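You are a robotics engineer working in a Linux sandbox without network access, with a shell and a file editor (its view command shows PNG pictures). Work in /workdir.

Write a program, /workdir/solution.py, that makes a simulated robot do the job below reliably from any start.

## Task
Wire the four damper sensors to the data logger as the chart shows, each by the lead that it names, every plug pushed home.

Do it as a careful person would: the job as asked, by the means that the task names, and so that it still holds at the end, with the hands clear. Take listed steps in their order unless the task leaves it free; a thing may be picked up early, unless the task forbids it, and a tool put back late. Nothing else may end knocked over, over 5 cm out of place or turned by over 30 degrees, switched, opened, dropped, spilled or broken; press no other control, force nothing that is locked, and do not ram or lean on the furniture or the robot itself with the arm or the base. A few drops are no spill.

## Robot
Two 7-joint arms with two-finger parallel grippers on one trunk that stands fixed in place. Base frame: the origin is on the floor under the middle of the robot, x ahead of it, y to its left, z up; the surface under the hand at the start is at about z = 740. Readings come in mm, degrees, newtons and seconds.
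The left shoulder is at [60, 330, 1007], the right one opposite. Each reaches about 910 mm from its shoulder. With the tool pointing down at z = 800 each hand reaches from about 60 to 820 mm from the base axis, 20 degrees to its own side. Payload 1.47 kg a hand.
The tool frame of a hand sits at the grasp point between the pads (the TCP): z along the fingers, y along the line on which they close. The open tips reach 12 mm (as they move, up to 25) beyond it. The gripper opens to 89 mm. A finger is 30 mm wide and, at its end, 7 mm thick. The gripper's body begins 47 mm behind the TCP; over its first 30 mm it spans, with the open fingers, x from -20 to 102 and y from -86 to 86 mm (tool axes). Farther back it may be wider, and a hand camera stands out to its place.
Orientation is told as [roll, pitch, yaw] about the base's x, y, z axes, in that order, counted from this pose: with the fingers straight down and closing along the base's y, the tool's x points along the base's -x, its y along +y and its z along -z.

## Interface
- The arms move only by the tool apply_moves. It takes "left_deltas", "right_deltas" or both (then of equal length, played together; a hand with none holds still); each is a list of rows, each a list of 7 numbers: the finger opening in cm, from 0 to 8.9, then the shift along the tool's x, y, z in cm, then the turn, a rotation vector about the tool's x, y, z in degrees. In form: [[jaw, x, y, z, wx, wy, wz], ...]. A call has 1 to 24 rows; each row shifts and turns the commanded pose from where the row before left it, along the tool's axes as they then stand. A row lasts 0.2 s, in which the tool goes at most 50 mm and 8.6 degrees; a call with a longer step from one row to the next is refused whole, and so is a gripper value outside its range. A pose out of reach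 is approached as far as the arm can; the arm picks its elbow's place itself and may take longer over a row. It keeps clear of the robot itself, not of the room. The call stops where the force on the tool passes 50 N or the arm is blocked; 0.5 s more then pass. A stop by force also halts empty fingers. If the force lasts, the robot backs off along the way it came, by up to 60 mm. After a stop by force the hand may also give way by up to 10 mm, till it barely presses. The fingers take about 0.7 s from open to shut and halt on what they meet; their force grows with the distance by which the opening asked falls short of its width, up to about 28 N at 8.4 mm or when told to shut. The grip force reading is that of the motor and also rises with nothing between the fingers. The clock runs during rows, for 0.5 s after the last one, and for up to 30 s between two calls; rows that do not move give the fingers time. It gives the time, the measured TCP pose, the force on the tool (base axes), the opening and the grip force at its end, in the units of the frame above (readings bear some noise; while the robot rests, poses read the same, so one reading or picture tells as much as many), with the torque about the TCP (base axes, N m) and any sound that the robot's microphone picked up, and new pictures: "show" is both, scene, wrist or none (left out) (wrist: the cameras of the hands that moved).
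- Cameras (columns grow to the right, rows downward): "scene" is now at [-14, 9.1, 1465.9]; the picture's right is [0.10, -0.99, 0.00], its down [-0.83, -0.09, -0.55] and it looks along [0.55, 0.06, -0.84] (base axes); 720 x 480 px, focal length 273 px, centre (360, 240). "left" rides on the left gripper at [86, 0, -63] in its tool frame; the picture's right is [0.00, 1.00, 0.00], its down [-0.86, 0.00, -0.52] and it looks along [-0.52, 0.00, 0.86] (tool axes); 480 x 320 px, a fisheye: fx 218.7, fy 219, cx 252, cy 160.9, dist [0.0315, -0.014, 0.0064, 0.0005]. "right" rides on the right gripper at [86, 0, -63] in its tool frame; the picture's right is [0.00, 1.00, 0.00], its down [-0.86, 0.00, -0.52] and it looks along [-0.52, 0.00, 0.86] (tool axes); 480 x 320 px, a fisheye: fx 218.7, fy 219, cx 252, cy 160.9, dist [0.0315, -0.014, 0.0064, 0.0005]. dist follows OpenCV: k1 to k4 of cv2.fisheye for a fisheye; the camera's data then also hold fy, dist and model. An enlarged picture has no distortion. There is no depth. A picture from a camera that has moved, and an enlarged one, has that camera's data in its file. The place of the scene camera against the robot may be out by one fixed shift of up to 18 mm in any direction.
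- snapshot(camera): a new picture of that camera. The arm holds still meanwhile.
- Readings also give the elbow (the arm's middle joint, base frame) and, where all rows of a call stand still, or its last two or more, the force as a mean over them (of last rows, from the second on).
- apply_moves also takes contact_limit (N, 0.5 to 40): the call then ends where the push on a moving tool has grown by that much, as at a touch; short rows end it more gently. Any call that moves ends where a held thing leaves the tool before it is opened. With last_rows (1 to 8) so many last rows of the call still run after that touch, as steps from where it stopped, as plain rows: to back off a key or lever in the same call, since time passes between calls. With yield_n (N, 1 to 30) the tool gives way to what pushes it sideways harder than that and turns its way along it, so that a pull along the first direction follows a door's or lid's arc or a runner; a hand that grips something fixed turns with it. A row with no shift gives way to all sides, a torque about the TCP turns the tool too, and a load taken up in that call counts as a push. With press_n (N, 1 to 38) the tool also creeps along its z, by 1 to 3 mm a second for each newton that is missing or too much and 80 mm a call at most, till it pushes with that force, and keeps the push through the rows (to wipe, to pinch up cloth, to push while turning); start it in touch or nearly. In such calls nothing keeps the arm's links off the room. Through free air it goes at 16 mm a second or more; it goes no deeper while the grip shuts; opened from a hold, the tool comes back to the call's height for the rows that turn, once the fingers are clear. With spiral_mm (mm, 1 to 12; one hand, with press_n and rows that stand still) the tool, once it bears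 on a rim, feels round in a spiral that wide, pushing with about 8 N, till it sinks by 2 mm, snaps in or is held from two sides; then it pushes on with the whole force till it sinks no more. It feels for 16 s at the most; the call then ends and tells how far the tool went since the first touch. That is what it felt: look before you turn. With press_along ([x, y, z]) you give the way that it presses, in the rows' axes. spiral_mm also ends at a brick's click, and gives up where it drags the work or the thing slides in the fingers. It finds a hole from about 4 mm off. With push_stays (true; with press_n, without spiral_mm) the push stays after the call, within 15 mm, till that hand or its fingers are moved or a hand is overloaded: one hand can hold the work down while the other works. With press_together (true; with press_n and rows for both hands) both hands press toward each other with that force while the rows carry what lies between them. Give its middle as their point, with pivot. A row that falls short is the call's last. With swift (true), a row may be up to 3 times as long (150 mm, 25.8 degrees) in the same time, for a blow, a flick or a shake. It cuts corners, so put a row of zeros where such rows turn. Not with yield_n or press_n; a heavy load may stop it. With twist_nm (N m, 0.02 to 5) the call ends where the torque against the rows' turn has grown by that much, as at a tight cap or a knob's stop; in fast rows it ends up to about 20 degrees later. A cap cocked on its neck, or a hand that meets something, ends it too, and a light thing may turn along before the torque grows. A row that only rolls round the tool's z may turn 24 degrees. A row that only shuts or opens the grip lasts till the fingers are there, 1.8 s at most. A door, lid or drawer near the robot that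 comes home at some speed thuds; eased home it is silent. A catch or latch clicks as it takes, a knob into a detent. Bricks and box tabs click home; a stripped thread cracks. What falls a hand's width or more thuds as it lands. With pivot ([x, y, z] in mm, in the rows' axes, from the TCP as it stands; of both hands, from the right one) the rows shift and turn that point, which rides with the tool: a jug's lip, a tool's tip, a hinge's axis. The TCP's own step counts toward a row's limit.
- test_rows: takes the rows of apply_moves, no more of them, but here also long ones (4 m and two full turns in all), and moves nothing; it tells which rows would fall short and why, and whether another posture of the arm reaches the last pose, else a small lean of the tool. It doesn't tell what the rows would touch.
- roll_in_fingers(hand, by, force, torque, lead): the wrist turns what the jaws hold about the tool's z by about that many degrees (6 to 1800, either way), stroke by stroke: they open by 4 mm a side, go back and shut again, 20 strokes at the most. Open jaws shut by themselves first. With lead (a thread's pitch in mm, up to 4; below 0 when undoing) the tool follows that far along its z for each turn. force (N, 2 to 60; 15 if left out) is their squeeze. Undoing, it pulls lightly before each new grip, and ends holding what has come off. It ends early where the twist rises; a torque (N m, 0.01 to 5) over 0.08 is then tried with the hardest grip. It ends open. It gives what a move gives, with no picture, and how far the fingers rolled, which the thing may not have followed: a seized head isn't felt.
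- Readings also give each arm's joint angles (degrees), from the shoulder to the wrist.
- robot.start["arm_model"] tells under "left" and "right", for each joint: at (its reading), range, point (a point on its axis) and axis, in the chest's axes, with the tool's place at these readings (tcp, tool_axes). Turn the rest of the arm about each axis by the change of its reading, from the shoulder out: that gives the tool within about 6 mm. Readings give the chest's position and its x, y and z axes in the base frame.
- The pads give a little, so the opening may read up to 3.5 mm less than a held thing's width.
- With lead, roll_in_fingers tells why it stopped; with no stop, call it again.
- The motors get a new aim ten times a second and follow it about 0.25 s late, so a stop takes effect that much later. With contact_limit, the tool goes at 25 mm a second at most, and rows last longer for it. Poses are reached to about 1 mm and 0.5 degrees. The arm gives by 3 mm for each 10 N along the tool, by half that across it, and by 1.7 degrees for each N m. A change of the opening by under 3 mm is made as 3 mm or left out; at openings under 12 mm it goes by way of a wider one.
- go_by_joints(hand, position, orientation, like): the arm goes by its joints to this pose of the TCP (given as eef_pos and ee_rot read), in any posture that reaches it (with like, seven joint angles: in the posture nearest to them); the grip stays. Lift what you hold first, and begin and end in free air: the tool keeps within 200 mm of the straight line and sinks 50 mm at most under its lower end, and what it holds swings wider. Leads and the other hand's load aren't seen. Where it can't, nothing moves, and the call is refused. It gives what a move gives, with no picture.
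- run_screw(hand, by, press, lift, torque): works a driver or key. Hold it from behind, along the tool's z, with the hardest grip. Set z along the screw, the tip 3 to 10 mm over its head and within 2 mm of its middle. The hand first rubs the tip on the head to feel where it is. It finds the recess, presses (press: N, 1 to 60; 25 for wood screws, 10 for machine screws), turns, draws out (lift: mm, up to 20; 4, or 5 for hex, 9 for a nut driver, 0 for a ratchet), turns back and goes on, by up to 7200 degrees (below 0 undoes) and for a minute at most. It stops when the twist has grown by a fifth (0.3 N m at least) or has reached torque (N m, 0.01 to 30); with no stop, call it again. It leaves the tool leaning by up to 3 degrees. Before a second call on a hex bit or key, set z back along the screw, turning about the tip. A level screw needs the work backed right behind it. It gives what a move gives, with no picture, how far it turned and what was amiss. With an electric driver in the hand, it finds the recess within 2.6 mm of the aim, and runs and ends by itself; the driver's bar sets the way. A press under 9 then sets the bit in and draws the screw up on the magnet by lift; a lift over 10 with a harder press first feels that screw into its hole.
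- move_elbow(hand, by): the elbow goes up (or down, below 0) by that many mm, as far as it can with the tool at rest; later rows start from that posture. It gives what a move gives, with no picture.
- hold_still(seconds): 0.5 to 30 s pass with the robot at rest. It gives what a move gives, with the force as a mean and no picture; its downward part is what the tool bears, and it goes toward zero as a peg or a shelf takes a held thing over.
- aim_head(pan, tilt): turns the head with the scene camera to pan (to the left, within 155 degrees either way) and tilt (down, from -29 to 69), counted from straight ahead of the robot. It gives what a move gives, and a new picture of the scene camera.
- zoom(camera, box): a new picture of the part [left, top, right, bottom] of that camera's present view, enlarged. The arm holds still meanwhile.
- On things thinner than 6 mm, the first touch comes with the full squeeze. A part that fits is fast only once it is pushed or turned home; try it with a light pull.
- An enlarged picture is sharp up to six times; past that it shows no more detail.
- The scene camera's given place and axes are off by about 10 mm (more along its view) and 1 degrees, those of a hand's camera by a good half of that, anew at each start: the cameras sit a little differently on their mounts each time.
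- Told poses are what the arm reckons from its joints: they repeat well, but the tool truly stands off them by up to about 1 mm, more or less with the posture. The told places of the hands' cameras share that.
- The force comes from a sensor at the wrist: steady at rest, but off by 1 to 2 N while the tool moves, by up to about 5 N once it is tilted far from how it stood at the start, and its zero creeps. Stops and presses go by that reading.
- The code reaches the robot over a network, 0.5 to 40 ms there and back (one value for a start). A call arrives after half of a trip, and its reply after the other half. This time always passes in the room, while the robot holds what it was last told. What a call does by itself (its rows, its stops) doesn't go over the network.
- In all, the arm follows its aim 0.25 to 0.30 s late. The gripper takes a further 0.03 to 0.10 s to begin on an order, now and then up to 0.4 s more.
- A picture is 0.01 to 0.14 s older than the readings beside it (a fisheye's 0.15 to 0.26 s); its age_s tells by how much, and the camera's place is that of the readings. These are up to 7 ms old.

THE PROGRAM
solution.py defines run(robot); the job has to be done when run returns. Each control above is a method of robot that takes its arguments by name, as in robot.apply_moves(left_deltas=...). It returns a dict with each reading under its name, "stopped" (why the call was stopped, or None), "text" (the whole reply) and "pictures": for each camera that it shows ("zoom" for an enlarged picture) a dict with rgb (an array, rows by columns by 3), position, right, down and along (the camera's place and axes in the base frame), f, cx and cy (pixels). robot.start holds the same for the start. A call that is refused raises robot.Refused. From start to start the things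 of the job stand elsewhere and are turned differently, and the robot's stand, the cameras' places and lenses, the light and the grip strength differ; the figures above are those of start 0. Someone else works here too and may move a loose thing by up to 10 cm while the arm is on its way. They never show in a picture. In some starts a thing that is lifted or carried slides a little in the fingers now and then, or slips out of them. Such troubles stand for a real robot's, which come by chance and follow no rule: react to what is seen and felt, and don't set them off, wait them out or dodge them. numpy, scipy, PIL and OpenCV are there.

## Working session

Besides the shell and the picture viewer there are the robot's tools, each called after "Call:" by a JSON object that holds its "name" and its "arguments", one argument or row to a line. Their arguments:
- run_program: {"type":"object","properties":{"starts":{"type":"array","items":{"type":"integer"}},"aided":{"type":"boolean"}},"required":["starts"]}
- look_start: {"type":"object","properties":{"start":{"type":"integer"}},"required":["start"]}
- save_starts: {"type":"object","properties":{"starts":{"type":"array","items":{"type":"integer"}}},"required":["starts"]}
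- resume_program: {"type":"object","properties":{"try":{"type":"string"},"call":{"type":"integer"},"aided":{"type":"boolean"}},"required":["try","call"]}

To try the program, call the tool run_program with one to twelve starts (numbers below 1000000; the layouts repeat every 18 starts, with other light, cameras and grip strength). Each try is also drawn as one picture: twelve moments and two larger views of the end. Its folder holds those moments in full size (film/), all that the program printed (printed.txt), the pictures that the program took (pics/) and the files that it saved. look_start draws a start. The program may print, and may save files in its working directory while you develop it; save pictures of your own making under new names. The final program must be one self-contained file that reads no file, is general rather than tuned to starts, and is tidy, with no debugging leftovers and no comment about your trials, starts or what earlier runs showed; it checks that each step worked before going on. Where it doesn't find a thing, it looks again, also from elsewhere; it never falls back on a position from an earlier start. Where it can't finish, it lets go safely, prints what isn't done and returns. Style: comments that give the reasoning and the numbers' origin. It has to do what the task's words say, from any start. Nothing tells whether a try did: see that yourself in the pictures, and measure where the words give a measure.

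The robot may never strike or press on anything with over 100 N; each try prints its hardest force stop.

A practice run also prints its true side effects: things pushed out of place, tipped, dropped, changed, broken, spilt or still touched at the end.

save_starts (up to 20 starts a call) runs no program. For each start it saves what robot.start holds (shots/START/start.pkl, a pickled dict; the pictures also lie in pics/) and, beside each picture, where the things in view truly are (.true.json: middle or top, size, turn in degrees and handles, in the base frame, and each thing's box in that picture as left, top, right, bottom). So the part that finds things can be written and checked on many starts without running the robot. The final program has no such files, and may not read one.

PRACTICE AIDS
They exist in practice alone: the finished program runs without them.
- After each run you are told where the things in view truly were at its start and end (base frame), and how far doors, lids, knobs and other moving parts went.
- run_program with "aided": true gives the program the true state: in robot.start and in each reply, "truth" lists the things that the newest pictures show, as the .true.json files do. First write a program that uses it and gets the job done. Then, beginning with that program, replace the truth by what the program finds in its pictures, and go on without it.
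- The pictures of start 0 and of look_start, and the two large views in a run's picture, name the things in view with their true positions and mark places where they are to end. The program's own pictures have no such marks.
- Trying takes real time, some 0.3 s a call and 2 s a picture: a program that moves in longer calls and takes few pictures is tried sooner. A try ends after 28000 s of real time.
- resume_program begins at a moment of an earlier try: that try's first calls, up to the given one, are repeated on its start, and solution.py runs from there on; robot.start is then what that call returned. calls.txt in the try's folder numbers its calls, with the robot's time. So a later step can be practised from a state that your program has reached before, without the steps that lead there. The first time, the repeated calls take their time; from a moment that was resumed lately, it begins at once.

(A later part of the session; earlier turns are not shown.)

```bash
cd /workdir && ls && cat build.sh && wc -l src/*.py && cat src/a_head.py
```

```text
ba1.py
build.sh
core.py
lib0.py
m.py
pics
runs
shots
solution.py
src
start0
sv
t1.py
t2.py
t3.py
t4.py
t5.py
t6.py
t7.py
tools.py
v
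#!/bin/bash
cd /workdir; cat src/[a-y]_*.py > core.py
  196 src/a_head.py
  165 src/b_rig.py
  170 src/c_plug.py
  164 src/d_hand.py
  474 src/e_job.py
 1169 total
"""Wire the four damper sensors to the data logger as the chart shows.

The scene camera finds the sockets, reads the chart and keeps track of the
plugs.  The plugs are then taken one at a time: a hand camera measures the
plug, the hand takes it from above by its square body, feels for the front of
the box with the pin, lines the pin up with the socket in one picture and
pushes it straight home.  Lengths are in mm, angles in degrees, forces in N,
and places are in the base frame unless a comment says otherwise.
"""
import cv2
import numpy as np
from scipy import ndimage
from scipy.optimize import least_squares, linear_sum_assignment, minimize
from scipy.spatial.transform import Rotation

X, Y, Z = np.eye(3)
TABLE_Z = 740.0                     # given with the task

# The rig is one bolted unit with its sockets in a row that faces the robot.
# Its sizes were measured in camera pictures and by touch.
SOCKET_Y = np.array([332, 231.5, 93, 31, -31, -93, -231.5, -332])  # from the logger's middle
SENSORS, CHANNELS = (0, 1, 6, 7), (2, 3, 4, 5)                     # indices into SOCKET_Y
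SOCKET_Z = TABLE_Z + 45
SOCKET_RADIUS = 3.1
BOX_TOP = TABLE_Z + 88
BOX_DEPTH = 65
BENCH_FRONT = 280                   # from the boxes' fronts to the bench's near edge
TRAVEL_Z = TABLE_Z + 120            # of the TCP: the fingertips and a held plug then clear the boxes

# A plug along its axis, from its middle (measured in enlarged pictures): the
# black boot from -27 to -15, the coloured square body to 9, the metal collar
# to 17 and the pin to 27.
BODY_WIDTH = 15.0
BODY_MIDDLE = -3.0
PIN_TIP = 27.0
PIN_LENGTH = 10.0
CABLE_WIDTH = 4.3
LEAD_SPAN = 500.0                   # a straight lead's plugs are 540 apart

HUES = {"red": 0, "yellow": 48, "green": 140, "blue": 222}   # of the leads, in degrees


class Trouble(Exception):
    """A step did not work out; the text says which."""


def unit(v):
    return v / np.linalg.norm(v)


def heading(yaw):
    return np.array([np.cos(np.radians(yaw)), np.sin(np.radians(yaw)), 0.0])


def turned(roll, pitch, yaw):
    return Rotation.from_euler("xyz", [roll, pitch, yaw], degrees=True).as_matrix()


def tool_axes(roll, pitch, yaw):
    """The tool's axes, as columns, for an orientation as the robot tells it."""
    return turned(roll, pitch, yaw) @ np.diag([-1.0, 1.0, -1.0])


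def ramp(value, low, high):
    return np.clip((value - low) / (high - low), 0, 1)


# ------------------------------------------------------------------ pictures

class View:
    """A picture and its camera, whose told place is corrected by `fix`.

    `fix` is a shift (mm) and a rotation vector (degrees) in the camera's
    mount, that is in the axes `mount`: the tool's for a hand camera.
    """

    def __init__(self, picture, fix=np.zeros(6), mount=np.eye(3)):
        self.picture, self.mount, self.rgb = picture, mount, picture["rgb"]
        told = np.array([picture["right"], picture["down"], picture["along"]], float)
        self.axes = Rotation.from_rotvec(mount @ fix[3:], degrees=True).apply(told)
        self.eye = np.array(picture["position"], float) + mount @ fix[:3]
        self.focal = np.array([picture["f"], picture.get("fy", picture["f"])], float)
        self.centre = np.array([picture["cx"], picture["cy"]], float)

    def fixed(self, fix):
        return View(self.picture, fix, self.mount)

    @property
    def sight(self):
        """The way that the middle of the picture looks."""
        return np.append((np.array(self.rgb.shape[1::-1]) / 2 - self.centre) / self.focal, 1) @ self.axes

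    def project(self, points):
        d = (np.asarray(points, float) - self.eye) @ self.axes.T
        if self.picture.get("model") == "fisheye":
            r = np.hypot(d[..., :1], d[..., 1:2]) + 1e-9
            angle = np.arctan2(r, d[..., 2:])
            bent = angle * np.polyval([*self.picture["dist"][::-1], 1], angle ** 2)
            return self.centre + self.focal * d[..., :2] * bent / r
        return self.centre + self.focal * d[..., :2] / d[..., 2:]

    def slide_to(self, point, on_plane, normal=Z):
        """Where the line of sight through `point` meets a plane."""
        ray = point - self.eye
        return self.eye + ray * ((on_plane - self.eye) @ normal) / (ray @ normal)

    def box(self, point, half_width):
        """The zoom box that shows `half_width` mm to both sides of a point."""
        half = half_width * self.focal[0] / np.linalg.norm(point - self.eye)
        if self.picture.get("model") != "fisheye":
            half = half_width * self.focal[0] / ((point - self.eye) @ self.axes[2])
            half = np.array([half, half * self.rgb.shape[0] / self.rgb.shape[1]])
        size = np.array(self.rgb.shape[1::-1])
        half = np.minimum(half, size / 2)
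        middle = np.clip(self.project(point), half, size - half)
        return [int(round(c)) for c in (*(middle - half), *(middle + half))]


def camera_fix(view, points, pixels, shift, turn):
    """The correction with which the view sees `points` at `pixels`.

    `shift` and `turn` are the errors that the task gives for that camera.
    """
    likely = np.repeat([shift, turn], 3)
    result = least_squares(lambda fix: np.append(2 * (view.fixed(fix).project(points) - pixels), fix / likely),
                           np.zeros(6))
    if np.abs(result.fun).max() > 5:
        raise Trouble("a camera's picture does not agree with the known sizes")
    return result.x


def sheet(middle, right, down, half_width, half_height, step):
    """A grid of points on a plane, laid out like the pixels of a picture."""
    across = np.arange(-half_width, half_width + 1e-6, step)
    along = np.arange(-half_height, half_height + 1e-6, step)
    return middle + across[None, :, None] * right + along[:, None, None] * down


def flatten(views, points):
    """What the views show at a grid of points (0..1; black where none does)."""
    flat = np.zeros(points.shape, np.float32)
    best = np.zeros(points.shape[:2])
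    for view in views:
        uv = view.project(points).astype(np.float32)
        inside = np.minimum(uv, np.array(view.rgb.shape[1::-1]) - uv).min(axis=2)
        part = cv2.remap(view.rgb, uv[..., 0] - 0.5, uv[..., 1] - 0.5, cv2.INTER_LINEAR,
                         borderMode=cv2.BORDER_REPLICATE)
        flat[inside > best] = part[inside > best] / 255
        best = np.maximum(best, inside)
    return flat


def to_hsv(rgb, blur=0.8):
    rgb = rgb.astype(np.float32) / (255 if rgb.dtype == np.uint8 else 1)
    return cv2.split(cv2.cvtColor(cv2.GaussianBlur(rgb, (0, 0), blur), cv2.COLOR_RGB2HSV))


def colourness(hsv, colour):
    """How surely (0..1) each pixel has a lead's colour.

    Even with a sheen the leads are saturated by 0.45, the bench by 0.25 at most.
    Near black the grain alone gives saturation, so some chroma is needed too.
    The navy logger has the blue lead's hue, but its saturation and chroma add
    up to 0.7 or 0.8, those of the lead to over 1.
    """
    hue, saturation, value = hsv
    off = np.abs((hue - HUES[colour] + 180) % 360 - 180)
    chroma = saturation * value
    vivid = ramp(saturation + chroma, 0.82, 0.95) if colour == "blue" else ramp(saturation, 0.27, 0.44)
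    return ramp(off, 35, 22) * vivid * ramp(chroma, 0.04, 0.09)


def disc(size):
    return cv2.getStructuringElement(cv2.MORPH_ELLIPSE, (int(size) | 1,) * 2)


def socket_score(flat, step):
    """How much each pixel of a box's front looks like a socket's middle.

    A socket is a dark disc in a light rim, so the picture has to get lighter
    outward all the way round; lettering fails in some directions.
    """
    grey = np.log(cv2.GaussianBlur(flat.mean(axis=2), (0, 0), 0.2 / step) + 0.03)

    def shifted(radius, angle):
        shift = np.float32([[1, 0, radius * np.cos(angle) / step], [0, 1, radius * np.sin(angle) / step]])
        return cv2.warpAffine(grey, shift, grey.shape[::-1], flags=cv2.INTER_LINEAR | cv2.WARP_INVERSE_MAP,
                              borderMode=cv2.BORDER_REPLICATE)

    rise = np.array([shifted(SOCKET_RADIUS + 0.35, a) - shifted(SOCKET_RADIUS - 0.7, a)
                     for a in np.linspace(0, 2 * np.pi, 16, endpoint=False)])
    return rise.mean(axis=0) - rise.std(axis=0)


def peak(score):
    return np.unravel_index(np.argmax(score), score.shape)
```

```bash
cd /workdir && cat src/b_rig.py src/c_plug.py
```

```text
# ------------------------------------------------------- the rig and the chart

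class Rig:
    """Where the rig stands, from its first and last socket."""

    def __init__(self, first, last):
        self.middle = (first + last) / 2
        self.left = unit(first - last)
        self.inward = np.cross(self.left, Z)            # the way the plugs go in
        self.yaw = np.degrees(np.arctan2(self.inward[1], self.inward[0]))
        self.sockets = self.middle + SOCKET_Y[:, None] * self.left

    def depth(self, points):
        """How far points lie behind the boxes' fronts (below 0: before them)."""
        return (points - self.middle) @ self.inward

    def abreast(self, points):
        """Whether points lie within the length of the row; the last boxes reach 31 mm past their sockets."""
        return np.abs((points - self.middle) @ self.left) < SOCKET_Y[0] + 40

    def floor_under(self, point):
        """The height of what a thing lies on: the bench, or the lid of a box."""
        half_widths = np.where(np.isin(range(len(SOCKET_Y)), SENSORS), 31, 40)
        on_lid = 0 < self.depth(point) < BOX_DEPTH and np.any(np.abs((point - self.sockets) @ self.left) < half_widths)
        return BOX_TOP if on_lid and point[2] > BOX_TOP else TABLE_Z

    def seated(self, colour, socket):
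        """A plug that is home in a socket."""
        return Plug(colour, self.sockets[socket] - (PIN_TIP - PIN_LENGTH) * self.inward, turned(0, 0, self.yaw))


def find_logger(view):
    """The rough middle of the logger's front: it is the largest navy patch over the bench."""
    points = sheet(np.array([550, 0, TABLE_Z + 60]), -Y, -X, 420, 260, 2)
    hue, saturation, _ = to_hsv(flatten([view], points), 1)
    navy = cv2.morphologyEx(np.uint8((np.abs(hue - 222) < 20) & (saturation > 0.4)), cv2.MORPH_OPEN, disc(9))
    count, labels, stats, _ = cv2.connectedComponentsWithStats(navy)
    if count < 2:
        raise Trouble("the logger is not in sight")
    middle, _, _ = cv2.minAreaRect(np.float32(points[labels == 1 + np.argmax(stats[1:, 4])][:, :2]))
    # The patch takes in the lid, so its middle lies some 28 mm behind the front.
    return np.array([middle[0] - 28, middle[1], SOCKET_Z])


def find_sockets(views, guess):
    """All eight sockets, by laying their known spacing over the front of the rig."""
    step = 0.4
    points = sheet(guess, -Y, -Z, 390, 75, step)
    score = socket_score(flatten(views, points), step)
    # The cap lets no single socket, nor a round letter, outweigh the others.
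    near = np.minimum(ndimage.maximum_filter(score, 11), 0.3)[::2, ::2]
    row, column = np.array(near.shape) // 2
    best = (-np.inf, None)
    for scale in np.arange(0.94, 1.07, 0.005):        # the camera's distance may be off by some %
        for slope in np.arange(-0.09, 0.091, 0.005):
            offsets = np.round(np.outer(-SOCKET_Y * scale, [slope, 1]) / (2 * step)).astype(int)
            total = sum(np.roll(near, -o[0], axis=0)[:, column + o[1] - 40:column + o[1] + 41] for o in offsets)
            i, j = peak(total)
            if total[i, j] > best[0]:
                best = (total[i, j], 2 * (offsets + [i, column + j - 40]))
    found = {}
    for k, (i, j) in enumerate(best[1]):
        window = np.s_[max(i - 8, 0):i + 9, max(j - 8, 0):j + 9]
        if score[window].size and score[window].max() > 0.12:
            found[k] = views[0].slide_to(points[window][peak(score[window])], guess)
    if len(found) < 6:
        raise Trouble("the sockets are not in sight")
    # A straight row through those found also places any that a lead hides.
    line = np.polyfit(SOCKET_Y[list(found)], np.array(list(found.values())), 1)
    return SOCKET_Y[:, None] * line[0] + line[1]


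def find_socket(view, guess, inward, reach):
    """The socket within `reach` of `guess` on the plane through `guess`, or None."""
    step = 0.2
    points = sheet(guess, np.cross(inward, Z), -Z, reach + 5, reach + 5, step)
    score = socket_score(flatten([view], points), step)
    score[np.linalg.norm(points - guess, axis=2) > reach] = 0
    print("      socket score %.2f" % score.max())  #DBG
    return points[peak(score)] if score.max() > 0.15 else None


def ink_of(flat, stroke):
    """Dark lettering (0..1) on a light ground; strokes are under `stroke` pixels wide."""
    grey = flat.max(axis=2)            # the brightest channel, so a coloured lead is no ink
    ground = cv2.morphologyEx(grey, cv2.MORPH_CLOSE, disc(stroke))
    return np.where(ground > 0.7 * np.percentile(ground, 90), 1 - grey / (ground + 1e-3), 0).astype(np.float32)


def chart_bar(hsv, colour):
    """The two ends of a colour's bar on the chart: a long line with a thick block at each end."""
    count, labels, stats, _ = cv2.connectedComponentsWithStats(np.uint8(colourness(hsv, colour) > 0.5))
    for k in 1 + np.argsort(-stats[1:, cv2.CC_STAT_WIDTH]):
        left, _, length, height, _ = stats[k]
        if length < 60 or height > 0.4 * length:
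            continue
        bar = labels[:, left:left + length] == k
        thickness, block = bar.sum(axis=0), length // 16
        shaft = np.percentile(thickness[4 * block:-4 * block], 90)
        if min(thickness[block], thickness[-block]) > 1.7 * shaft:
            rows, columns = np.nonzero(bar)
            line = np.polyfit(columns, rows, 1)
            return [(left + column, np.polyval(line, column)) for column in (-0.5, length - 0.5)]
    raise Trouble("the chart is not in sight")


def cut_word(ink):
    """The letters in a window, without the bits of frame that reach in from its edges."""
    _, labels = cv2.connectedComponents(np.uint8(ink > 0.4))
    edge = np.concatenate([[0], labels[0], labels[-1], labels[:, 0], labels[:, -1]])
    letters = cv2.morphologyEx(np.uint8(~np.isin(labels, edge)), cv2.MORPH_OPEN, disc(3))
    left, top, width, height = cv2.boundingRect(letters)
    return ink[top:top + max(height, 1), left:left + max(width, 1)]


def chart_rows(view):
    """{colour: (sensor word, channel word)}, the words being pictures of their ink."""
    hsv = to_hsv(view.rgb)
    bars = sorted(((chart_bar(hsv, colour), colour) for colour in HUES), key=lambda bar: bar[0][0][1])
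    # Seen straight on, with bars 400 pixels long and 140 apart, the frames of
    # the words are 100 high, and 225 wide on the left and 150 on the right.
    seen = np.float32([end for ends, _ in bars for end in ends])
    straight = np.float32([(column, 70 + 140 * row) for row in range(len(bars)) for column in (250, 650)])
    square, _ = cv2.findHomography(seen, straight)
    if square is None or np.abs(cv2.perspectiveTransform(seen[None], square) - straight).max() > 10:
        raise Trouble("the chart's rows are not in line")
    ink = ink_of(cv2.warpPerspective(view.rgb, square, (830, 140 * len(bars))) / 255, 25)
    return {colour: [cut_word(ink[140 * row + 30:140 * row + 110, left:right])
                     for left, right in ((26, 244), (656, 800))] for row, (_, colour) in enumerate(bars)}


def likeness(word, label):
    """The best correlation of a word with a label (0.4 mm a pixel), at any size of print."""
    def at(width, height):
        sized = cv2.copyMakeBorder(cv2.resize(word, (width, height), interpolation=cv2.INTER_AREA),
                                   3, 3, 6, 6, cv2.BORDER_CONSTANT)
        return cv2.matchTemplate(label, cv2.GaussianBlur(sized, (0, 0), 1), cv2.TM_CCOEFF_NORMED).max()

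    _, width, height = max((at(w, h), w, h) for w in range(66, 125, 4) for h in range(14, 35, 4))
    return max(at(w, h) for w in range(width - 3, width + 4) for h in range(height - 2, height + 3))


def read_chart(chart, views, sockets):
    """{colour: (sensor socket, channel socket)}.

    The chart and the labels share one typeface, so the chart's words are
    matched with the labels as pictures.  Each socket has a label 27 mm over
    it and another on the lid; the better one counts, as a lead may cover one.
    """
    rows = chart_rows(chart)
    labels = [[ink_of(flatten(views, points), 13) for points in
               (sheet(socket + 27 * Z, -Y, -Z, 29, 11, 0.4),
                sheet(socket + (BOX_TOP - SOCKET_Z) * Z + 24 * X, -Y, -X, 29, 19, 0.4))] for socket in sockets]
    wiring = {colour: [] for colour in rows}
    for side, group in enumerate((SENSORS, CHANNELS)):
        fit = np.array([[max(likeness(rows[colour][side], label) for label in labels[k]) for k in group]
                        for colour in rows])
        _, chosen = linear_sum_assignment(fit, maximize=True)
        if np.sum(chosen == fit.argmax(axis=1)) < 3 or np.median(fit.max(axis=1)) < 0.7:
            raise Trouble("the chart's words do not match the labels")
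        for colour, k in zip(rows, chosen):
            wiring[colour].append(group[k])
    return wiring


# --------------------------------------------------------------------- plugs

def rings(*sections):
    """Points round a plug's axis: (place along it, outline) for each section."""
    return np.array([(s, *point) for s, outline in sections for point in outline])


def circle(radius):
    return [radius * heading(a)[:2] for a in range(0, 360, 18)]


END_FACE = [(y, z) for y in (-5, 5) for z in (-5, 5)]          # the body's edges are bevelled by 2.5
WAIST = [(y * a, z * b) for y, z in END_FACE for a, b in ((1.5, 1), (1, 1.5))]
# The convex parts of a plug, each with what it looks like.
PLUG_PARTS = [
    ("coloured", rings((-32, circle(CABLE_WIDTH / 2)), (-27, circle(CABLE_WIDTH / 2)))),
    ("black", rings((-27, circle(3.0)), (-15, circle(4.75)))),
    ("coloured", rings((-15, END_FACE), (-12.5, WAIST), (6.5, WAIST), (9, END_FACE))),
    ("metal", rings((9, circle(6.5)), (17, circle(6.5)))),
]


class Plug:
    """A plug's pose: its middle, and its axes (x toward the pin, z up) as columns."""

    def __init__(self, colour, middle, axes):
        self.colour, self.middle, self.axes = colour, middle, axes

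    def at(self, s):
        return self.middle + s * self.axes[:, 0]

    @property
    def yaw(self):
        return np.degrees(np.arctan2(self.axes[1, 0], self.axes[0, 0]))

    @property
    def pitch(self):
        """Positive when the pin points down."""
        return -np.degrees(np.arcsin(self.axes[2, 0]))

    def moved(self, change):
        """Shifted and turned about its body's middle, along its own axes."""
        axes = self.axes @ turned(*change[3:])
        return Plug(self.colour, self.at(BODY_MIDDLE) + self.axes @ change[:3] - BODY_MIDDLE * axes[:, 0], axes)


class Outline:
    """Tells how well a plug in a given pose covers its colours in one view."""

    LOOKS = ("coloured", "black", "metal")

    def __init__(self, view, plug, margin):
        self.view = view
        scale = view.focal[0] / ((plug.middle - view.eye) @ view.axes[2])     # pixels a mm
        ends = view.project([plug.at(-32), plug.at(17)])
        reach = (margin + BODY_WIDTH / 2) * scale
        size = np.array(view.rgb.shape[1::-1])
        self.corner = np.clip(ends.min(axis=0) - reach, 0, size - 2).astype(int)
        right, bottom = np.clip(ends.max(axis=0) + reach, self.corner + 2, size).astype(int)
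        self.enlarged = int(np.ceil(5 / scale))         # the outline is drawn to a fifth of a mm
        hsv = to_hsv(cv2.resize(view.rgb[self.corner[1]:bottom, self.corner[0]:right], None,
                                fx=self.enlarged, fy=self.enlarged))
        coloured = colourness(hsv, plug.colour)
        black = ramp(hsv[2], 0.34, 0.22) * (1 - coloured)
        self.gains = (2 * coloured - 1, black - 0.5 - coloured / 2, -coloured / 2)
        self.area = max(cv2.countNonZero(self.draw(plug)[0]), 300 * (scale * self.enlarged) ** 2)

    def draw(self, plug):
        """A mask for each look; the parts nearer to the camera are drawn over the others."""
        canvas = np.zeros(self.gains[0].shape, np.uint8)
        eye = (self.view.eye - plug.middle) @ plug.axes[:, 0]
        for look, points in sorted(PLUG_PARTS, key=lambda part: -np.abs(np.clip(eye, *part[1][[0, -1], 0]) - eye)):
            uv = (self.view.project(plug.middle + points @ plug.axes.T) - self.corner) * self.enlarged - 0.5
            cv2.fillConvexPoly(canvas, cv2.convexHull(np.int32(np.round(16 * uv))), 1 + self.LOOKS.index(look), shift=4)
        return [cv2.compare(canvas, 1 + k, cv2.CMP_EQ) for k in range(len(self.LOOKS))]

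    def match(self, plug):
        """About 1 for a plug that is seen whole, 0 or less for none."""
        return sum(cv2.mean(gain, mask)[0] * cv2.countNonZero(mask)
                   for gain, mask in zip(self.gains, self.draw(plug))) / self.area


def fit_plug(views, plug, spread):
    """The pose that matches the views best, and how well.

    `spread` tells how far the true pose may be from `plug`: along its x, y
    and z and about them.  A slight pull toward `plug` settles what the
    pictures leave open.
    """
    spread = np.array(spread, float)
    outlines = [Outline(view, plug, 6 + 1.5 * spread[:3].max()) for view in views]

    def cost(change):
        moved = plug.moved(change * spread)
        return 0.002 * change @ change - np.mean([outline.match(moved) for outline in outlines])

    change = np.zeros(6)
    for stride in (0.6, 0.25, 0.1):                 # the simplex is renewed, as it stalls in long valleys
        result = minimize(cost, change, method="Nelder-Mead", options=dict(
            initial_simplex=change + stride * np.vstack([np.zeros(6), np.eye(6)]), xatol=0.01, fatol=2e-4, maxfev=300))
        change = result.x
    return plug.moved(change * spread), -result.fun


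class Plan:
    """The leads as seen straight from above, on a level at which plugs lie."""

    def __init__(self, views, middle, half_width, half_length, step):
        self.views, self.step = views, step
        self.points = sheet(middle, -Y, -X, half_width, half_length, step)
        hsv = to_hsv(flatten(views, self.points))
        self.masks = {colour: np.uint8(colourness(hsv, colour) > 0.5) for colour in HUES}
        self.leads = np.max(list(self.masks.values()), axis=0)

    def bodies(self, colour):
        """Places where a colour is as thick as a plug's body, and no wider."""
        mask = self.masks[colour]
        # Another lead may cross the body, and a highlight may bleach its middle.
        whole = ndimage.binary_fill_holes(cv2.morphologyEx(mask, cv2.MORPH_CLOSE, disc(7 / self.step)) & self.leads)
        whole = whole & (cv2.morphologyEx(mask, cv2.MORPH_CLOSE, disc(13 / self.step)) > 0)
        radius = cv2.distanceTransform(np.uint8(whole), cv2.DIST_L2, 5) * self.step
        # A plug fills a tenth of the 80 mm round it; the yellow floor and the blue frame fill more.
        crowded = ndimage.uniform_filter(np.float32(mask), int(80 / self.step), mode="constant") > 0.24
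        count, labels, stats, _ = cv2.connectedComponentsWithStats(np.uint8(radius > 5))
        return [np.average(self.points[labels == k], axis=0, weights=radius[labels == k] - 4.9)
                for k in range(1, count) if stats[k, 2:4].max() * self.step < 32 and not crowded[labels == k].any()]

    def plugs(self, rig):
        """The plugs in sight, best match first."""
        found = []
        for colour in HUES:
            for place in self.bodies(colour):
                view = max(self.views, key=lambda view: unit(place - view.eye) @ unit(view.sight))
                on_lid = view.slide_to(place, (BOX_TOP + BODY_WIDTH / 2) * Z)
                if rig.floor_under(on_lid) == BOX_TOP:
                    place = on_lid
                if not -BENCH_FRONT < rig.depth(place) < BOX_DEPTH:
                    continue
                around = [Plug(colour, place - BODY_MIDDLE * heading(yaw), turned(0, 0, yaw))
                          for yaw in range(0, 360, 15)]
                outline = Outline(view, around[0], 35)
                found.append(fit_plug([view], max(around, key=outline.match), (3, 3, 1, 3, 3, 10)))
        print("      seen", [(p.colour[0], round(float(m), 2)) for p, m in found])  #DBG
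        return [plug for plug, match in sorted(found, key=lambda pair: -pair[1]) if match > 0.45]


def finger_corners(view):
    """The outer corners of the two fingertips, black against the bench, in an enlarged picture."""
    hsv = to_hsv(view.rgb)
    value = hsv[2] + sum(colourness(hsv, colour) for colour in HUES)    # a dark lead is no finger
    middle = value.shape[1] // 2
    level = (np.percentile(value, 5) + np.median(value)) / 2
    count, labels, stats, centres = cv2.connectedComponentsWithStats(
        cv2.morphologyEx(np.uint8(value < level), cv2.MORPH_OPEN, disc(5)))
    corners = []
    for side in (-1, 1):
        fingers = [k for k in range(1, count) if side * (centres[k, 0] - middle) > 0 and k in labels[-1]]
        if not fingers:
            raise Trouble("a finger is not in sight")
        finger = labels == max(fingers, key=lambda k: stats[k, cv2.CC_STAT_AREA])
        top = np.argmax(finger.any(axis=1))
        # The outer edge is straight for 9 mm (45 pixels) and the end for 4.5 mm (25 pixels).
        rows = np.arange(top + 6, top + 30)
        edge = np.polyfit(rows, [np.flatnonzero(finger[row])[-(side > 0)] + (side > 0) for row in rows], 1)
        columns = int(np.polyval(edge, top)) - side * np.arange(5, 17)
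        row = np.argmax(finger[:, columns], axis=0).mean()
        corners.append((np.polyval(edge, row - 0.5), row))
    return np.array(corners)
```

```bash
cd /workdir && cat src/d_hand.py
```

```text
# --------------------------------------------------------------------- hands

TIP = 25.0                  # the fingertips reach this far past the TCP at the openings used here
GRIP_DEPTH = 19.0           # of a held plug's axis past the TCP: the tips then just clear the bench
FINGER_HALF_WIDTH, FINGER_THICKNESS = 15.0, 7.0                   # given with the task
# At an opening of 60 the tips' outer corners toward the camera (tool axes, as measured).
SPREAD_JAW, SPREAD_CORNER = 60.0, np.array([15.0, 36.5, 20.8])


class Link:
    """The robot and its latest readings."""

    def __init__(self, robot):
        self.robot, self.now = robot, robot.start

    def call(self, control, **arguments):
        try:
            reply = getattr(self.robot, control)(**arguments)
        except self.robot.Refused as refusal:
            raise Trouble(f"{control} was refused: {refusal}")
        if "left_eef_pos" in reply:
            self.now = reply
        self.truth = reply.get("truth") or getattr(self, "truth", [])  #DBG
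        return reply

    def zoom(self, camera, view, point, half_width):
        return self.call("zoom", camera=camera, box=view.box(point, half_width))["pictures"]["zoom"]


class Hand:
    """One arm with its gripper and camera.  Orientations are (roll, pitch, yaw)."""

    def __init__(self, link, side):
        self.link, self.side = link, side
        self.outward = 1 if side == "left" else -1
        self.jaw = float(np.clip(self.read("gripper_width"), 0, 89))
        self.fix = np.zeros(6)
        picture = link.call("snapshot", camera=side)["pictures"][side]
        self.lens = dict(picture, position=(picture["position"] - self.position) @ self.axes,
                         **{way: picture[way] @ self.axes for way in ("right", "down", "along")})

    def read(self, name):
        return np.array(self.link.now[f"{self.side}_{name}"], float)

    @property
    def position(self):
        return self.read("eef_pos")

    @property
    def axes(self):
        return tool_axes(*self.read("ee_rot"))

    @property
    def angles(self):
        roll, pitch, yaw = self.read("ee_rot")
        return np.array([roll, pitch, self.unwound(yaw)])

    def unwound(self, yaw):
        """A yaw in the wrist's range: its last joint ends a little inward of straight ahead."""
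        return self.outward * ((self.outward * yaw + 45) % 360 - 45)

    @property
    def camera(self):
        """The hand camera as it stands now, to aim a zoom with."""
        return View(dict(self.lens, position=self.position + self.axes @ self.lens["position"],
                         **{way: self.axes @ self.lens[way] for way in ("right", "down", "along")}),
                    self.fix, self.axes)

    def look(self, point, half_width):
        return View(self.link.zoom(self.side, self.camera, point, half_width), self.fix, self.axes)

    def row(self, shift=(0, 0, 0), turn=(0, 0, 0)):
        return [float(value) for value in (self.jaw / 10, *np.divide(shift, 10), *turn)]

    def rows(self, poses, pace, turn_pace=8):
        """Rows along straight lines through the poses, of at most `pace` mm each."""
        rows, position, angles = [], self.position, self.angles
        for goal, (roll, pitch, yaw) in poses:
            way, turn = goal - position, np.array([roll, pitch, self.unwound(yaw)]) - angles
            count = int(np.ceil(max(np.linalg.norm(way) / pace, np.linalg.norm(turn) / turn_pace, 1)))
            for k in range(count):
                before, after = (tool_axes(*(angles + turn * j / count)) for j in (k, k + 1))
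                rows.append(self.row(way / count @ before, Rotation.from_matrix(before.T @ after).as_rotvec(degrees=True)))
            position, angles = goal, angles + turn
        return rows

    def play(self, rows, **options):
        for first in range(0, len(rows), 24):
            reply = self.link.call("apply_moves", **{f"{self.side}_deltas": rows[first:first + 24]}, **options)
            if reply["stopped"]:
                break
        return reply

    def reaches(self, *poses):
        reply = self.link.call("test_rows", **{f"{self.side}_deltas": self.rows(poses, 300, 45)[:24]})
        if "every row is in reach" not in reply["text"]: print("      reach", self.side, reply["text"][:300])  #DBG
        return "every row is in reach" in reply["text"]

    def move(self, *poses, pace=45, within=3.0):
        """Through free air.  Two still rows let the arm come to rest before a picture."""
        for _ in range(3):
            reply = self.play(self.rows(poses, pace) + [self.row()] * 2)
            if reply["stopped"]:
                raise Trouble(f"the {self.side} hand was stopped: {reply['stopped']}")
            poses = poses[-1:]
            goal, angles = poses[0]
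            miss = np.linalg.norm(self.position - goal)
            twist = Rotation.from_matrix(self.axes.T @ tool_axes(*angles)).magnitude()
            if miss < within and twist < np.radians(2):
                return
            print("      miss %.1f twist %.1f" % (miss, np.degrees(twist)))  #DBG
        if miss > 4 or twist > np.radians(4):
            raise Trouble(f"the {self.side} hand does not reach {goal.round()}")

    def feel(self, goal, angles, pace=2.0):
        """Slowly toward a place; tells whether something was met.

        3 N is the least that stands clear of the force sensor's error in motion.
        """
        return bool(self.play(self.rows([(goal, angles)], pace), contact_limit=3)["stopped"])

    def shift(self, way, **options):
        """A step from the commanded pose, which under load is not the measured one."""
        count = int(np.ceil(max(np.linalg.norm(way) / 8, 1)))
        return self.play([self.row(way / count @ self.axes)] * count, **options)

    def grip(self, jaw):
        """Drive the fingers to an opening, and tell where they halt."""
        self.jaw = jaw
        self.play([self.row()])
        return float(self.read("gripper_width"))

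    @property
    def holding(self):
        return self.jaw == 0 and self.read("gripper_width") > 8

    def park(self):
        """High and to the side, where the scene camera sees past the arm."""
        poses = [(np.array([250, 420 * self.outward, TABLE_Z + 310]), (0, 0, 45 * self.outward))]
        if self.position[2] < TRAVEL_Z - 10:
            poses.insert(0, (np.append(self.position[:2], TRAVEL_Z), self.angles))
        self.move(*poses, within=10)

    def calibrate(self):
        """Correct the camera's told place, off by some 6 mm, by where it sees the fingertips."""
        width = self.grip(SPREAD_JAW)
        self.play([self.row()])
        corner = SPREAD_CORNER + (width - SPREAD_JAW) / 2 * Y
        corners = self.position + np.array([corner * [1, -1, 1], corner]) @ self.axes.T
        view = self.look(corners.mean(axis=0), 50)
        self.fix = camera_fix(view, corners, finger_corners(view), 6, 0.6)
        print("   ", self.side, "fix", self.fix.round(2), width)  #DBG


def gripper_outline(jaw):
    """Corners of the gripper's lowest 100 mm in the tool's axes, measured from its silhouette."""
    levels = ((FINGER_HALF_WIDTH, jaw / 2 + FINGER_THICKNESS, TIP),      # tips
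              (FINGER_HALF_WIDTH, jaw / 2 + 14, TIP - 9),                # fingers
              (FINGER_HALF_WIDTH, jaw / 2 + 14, TIP - 45),               # their joints
              (20, jaw / 2 + 51, TIP - 70))                              # linkage
    points = [(a * x, b * y, z) for x, y, z in levels for a in (-1, 1) for b in (-1, 0, 1)]
    return np.array(points + [(102, y, TIP - 72) for y in (-30, 30)])   # the camera's bracket
```

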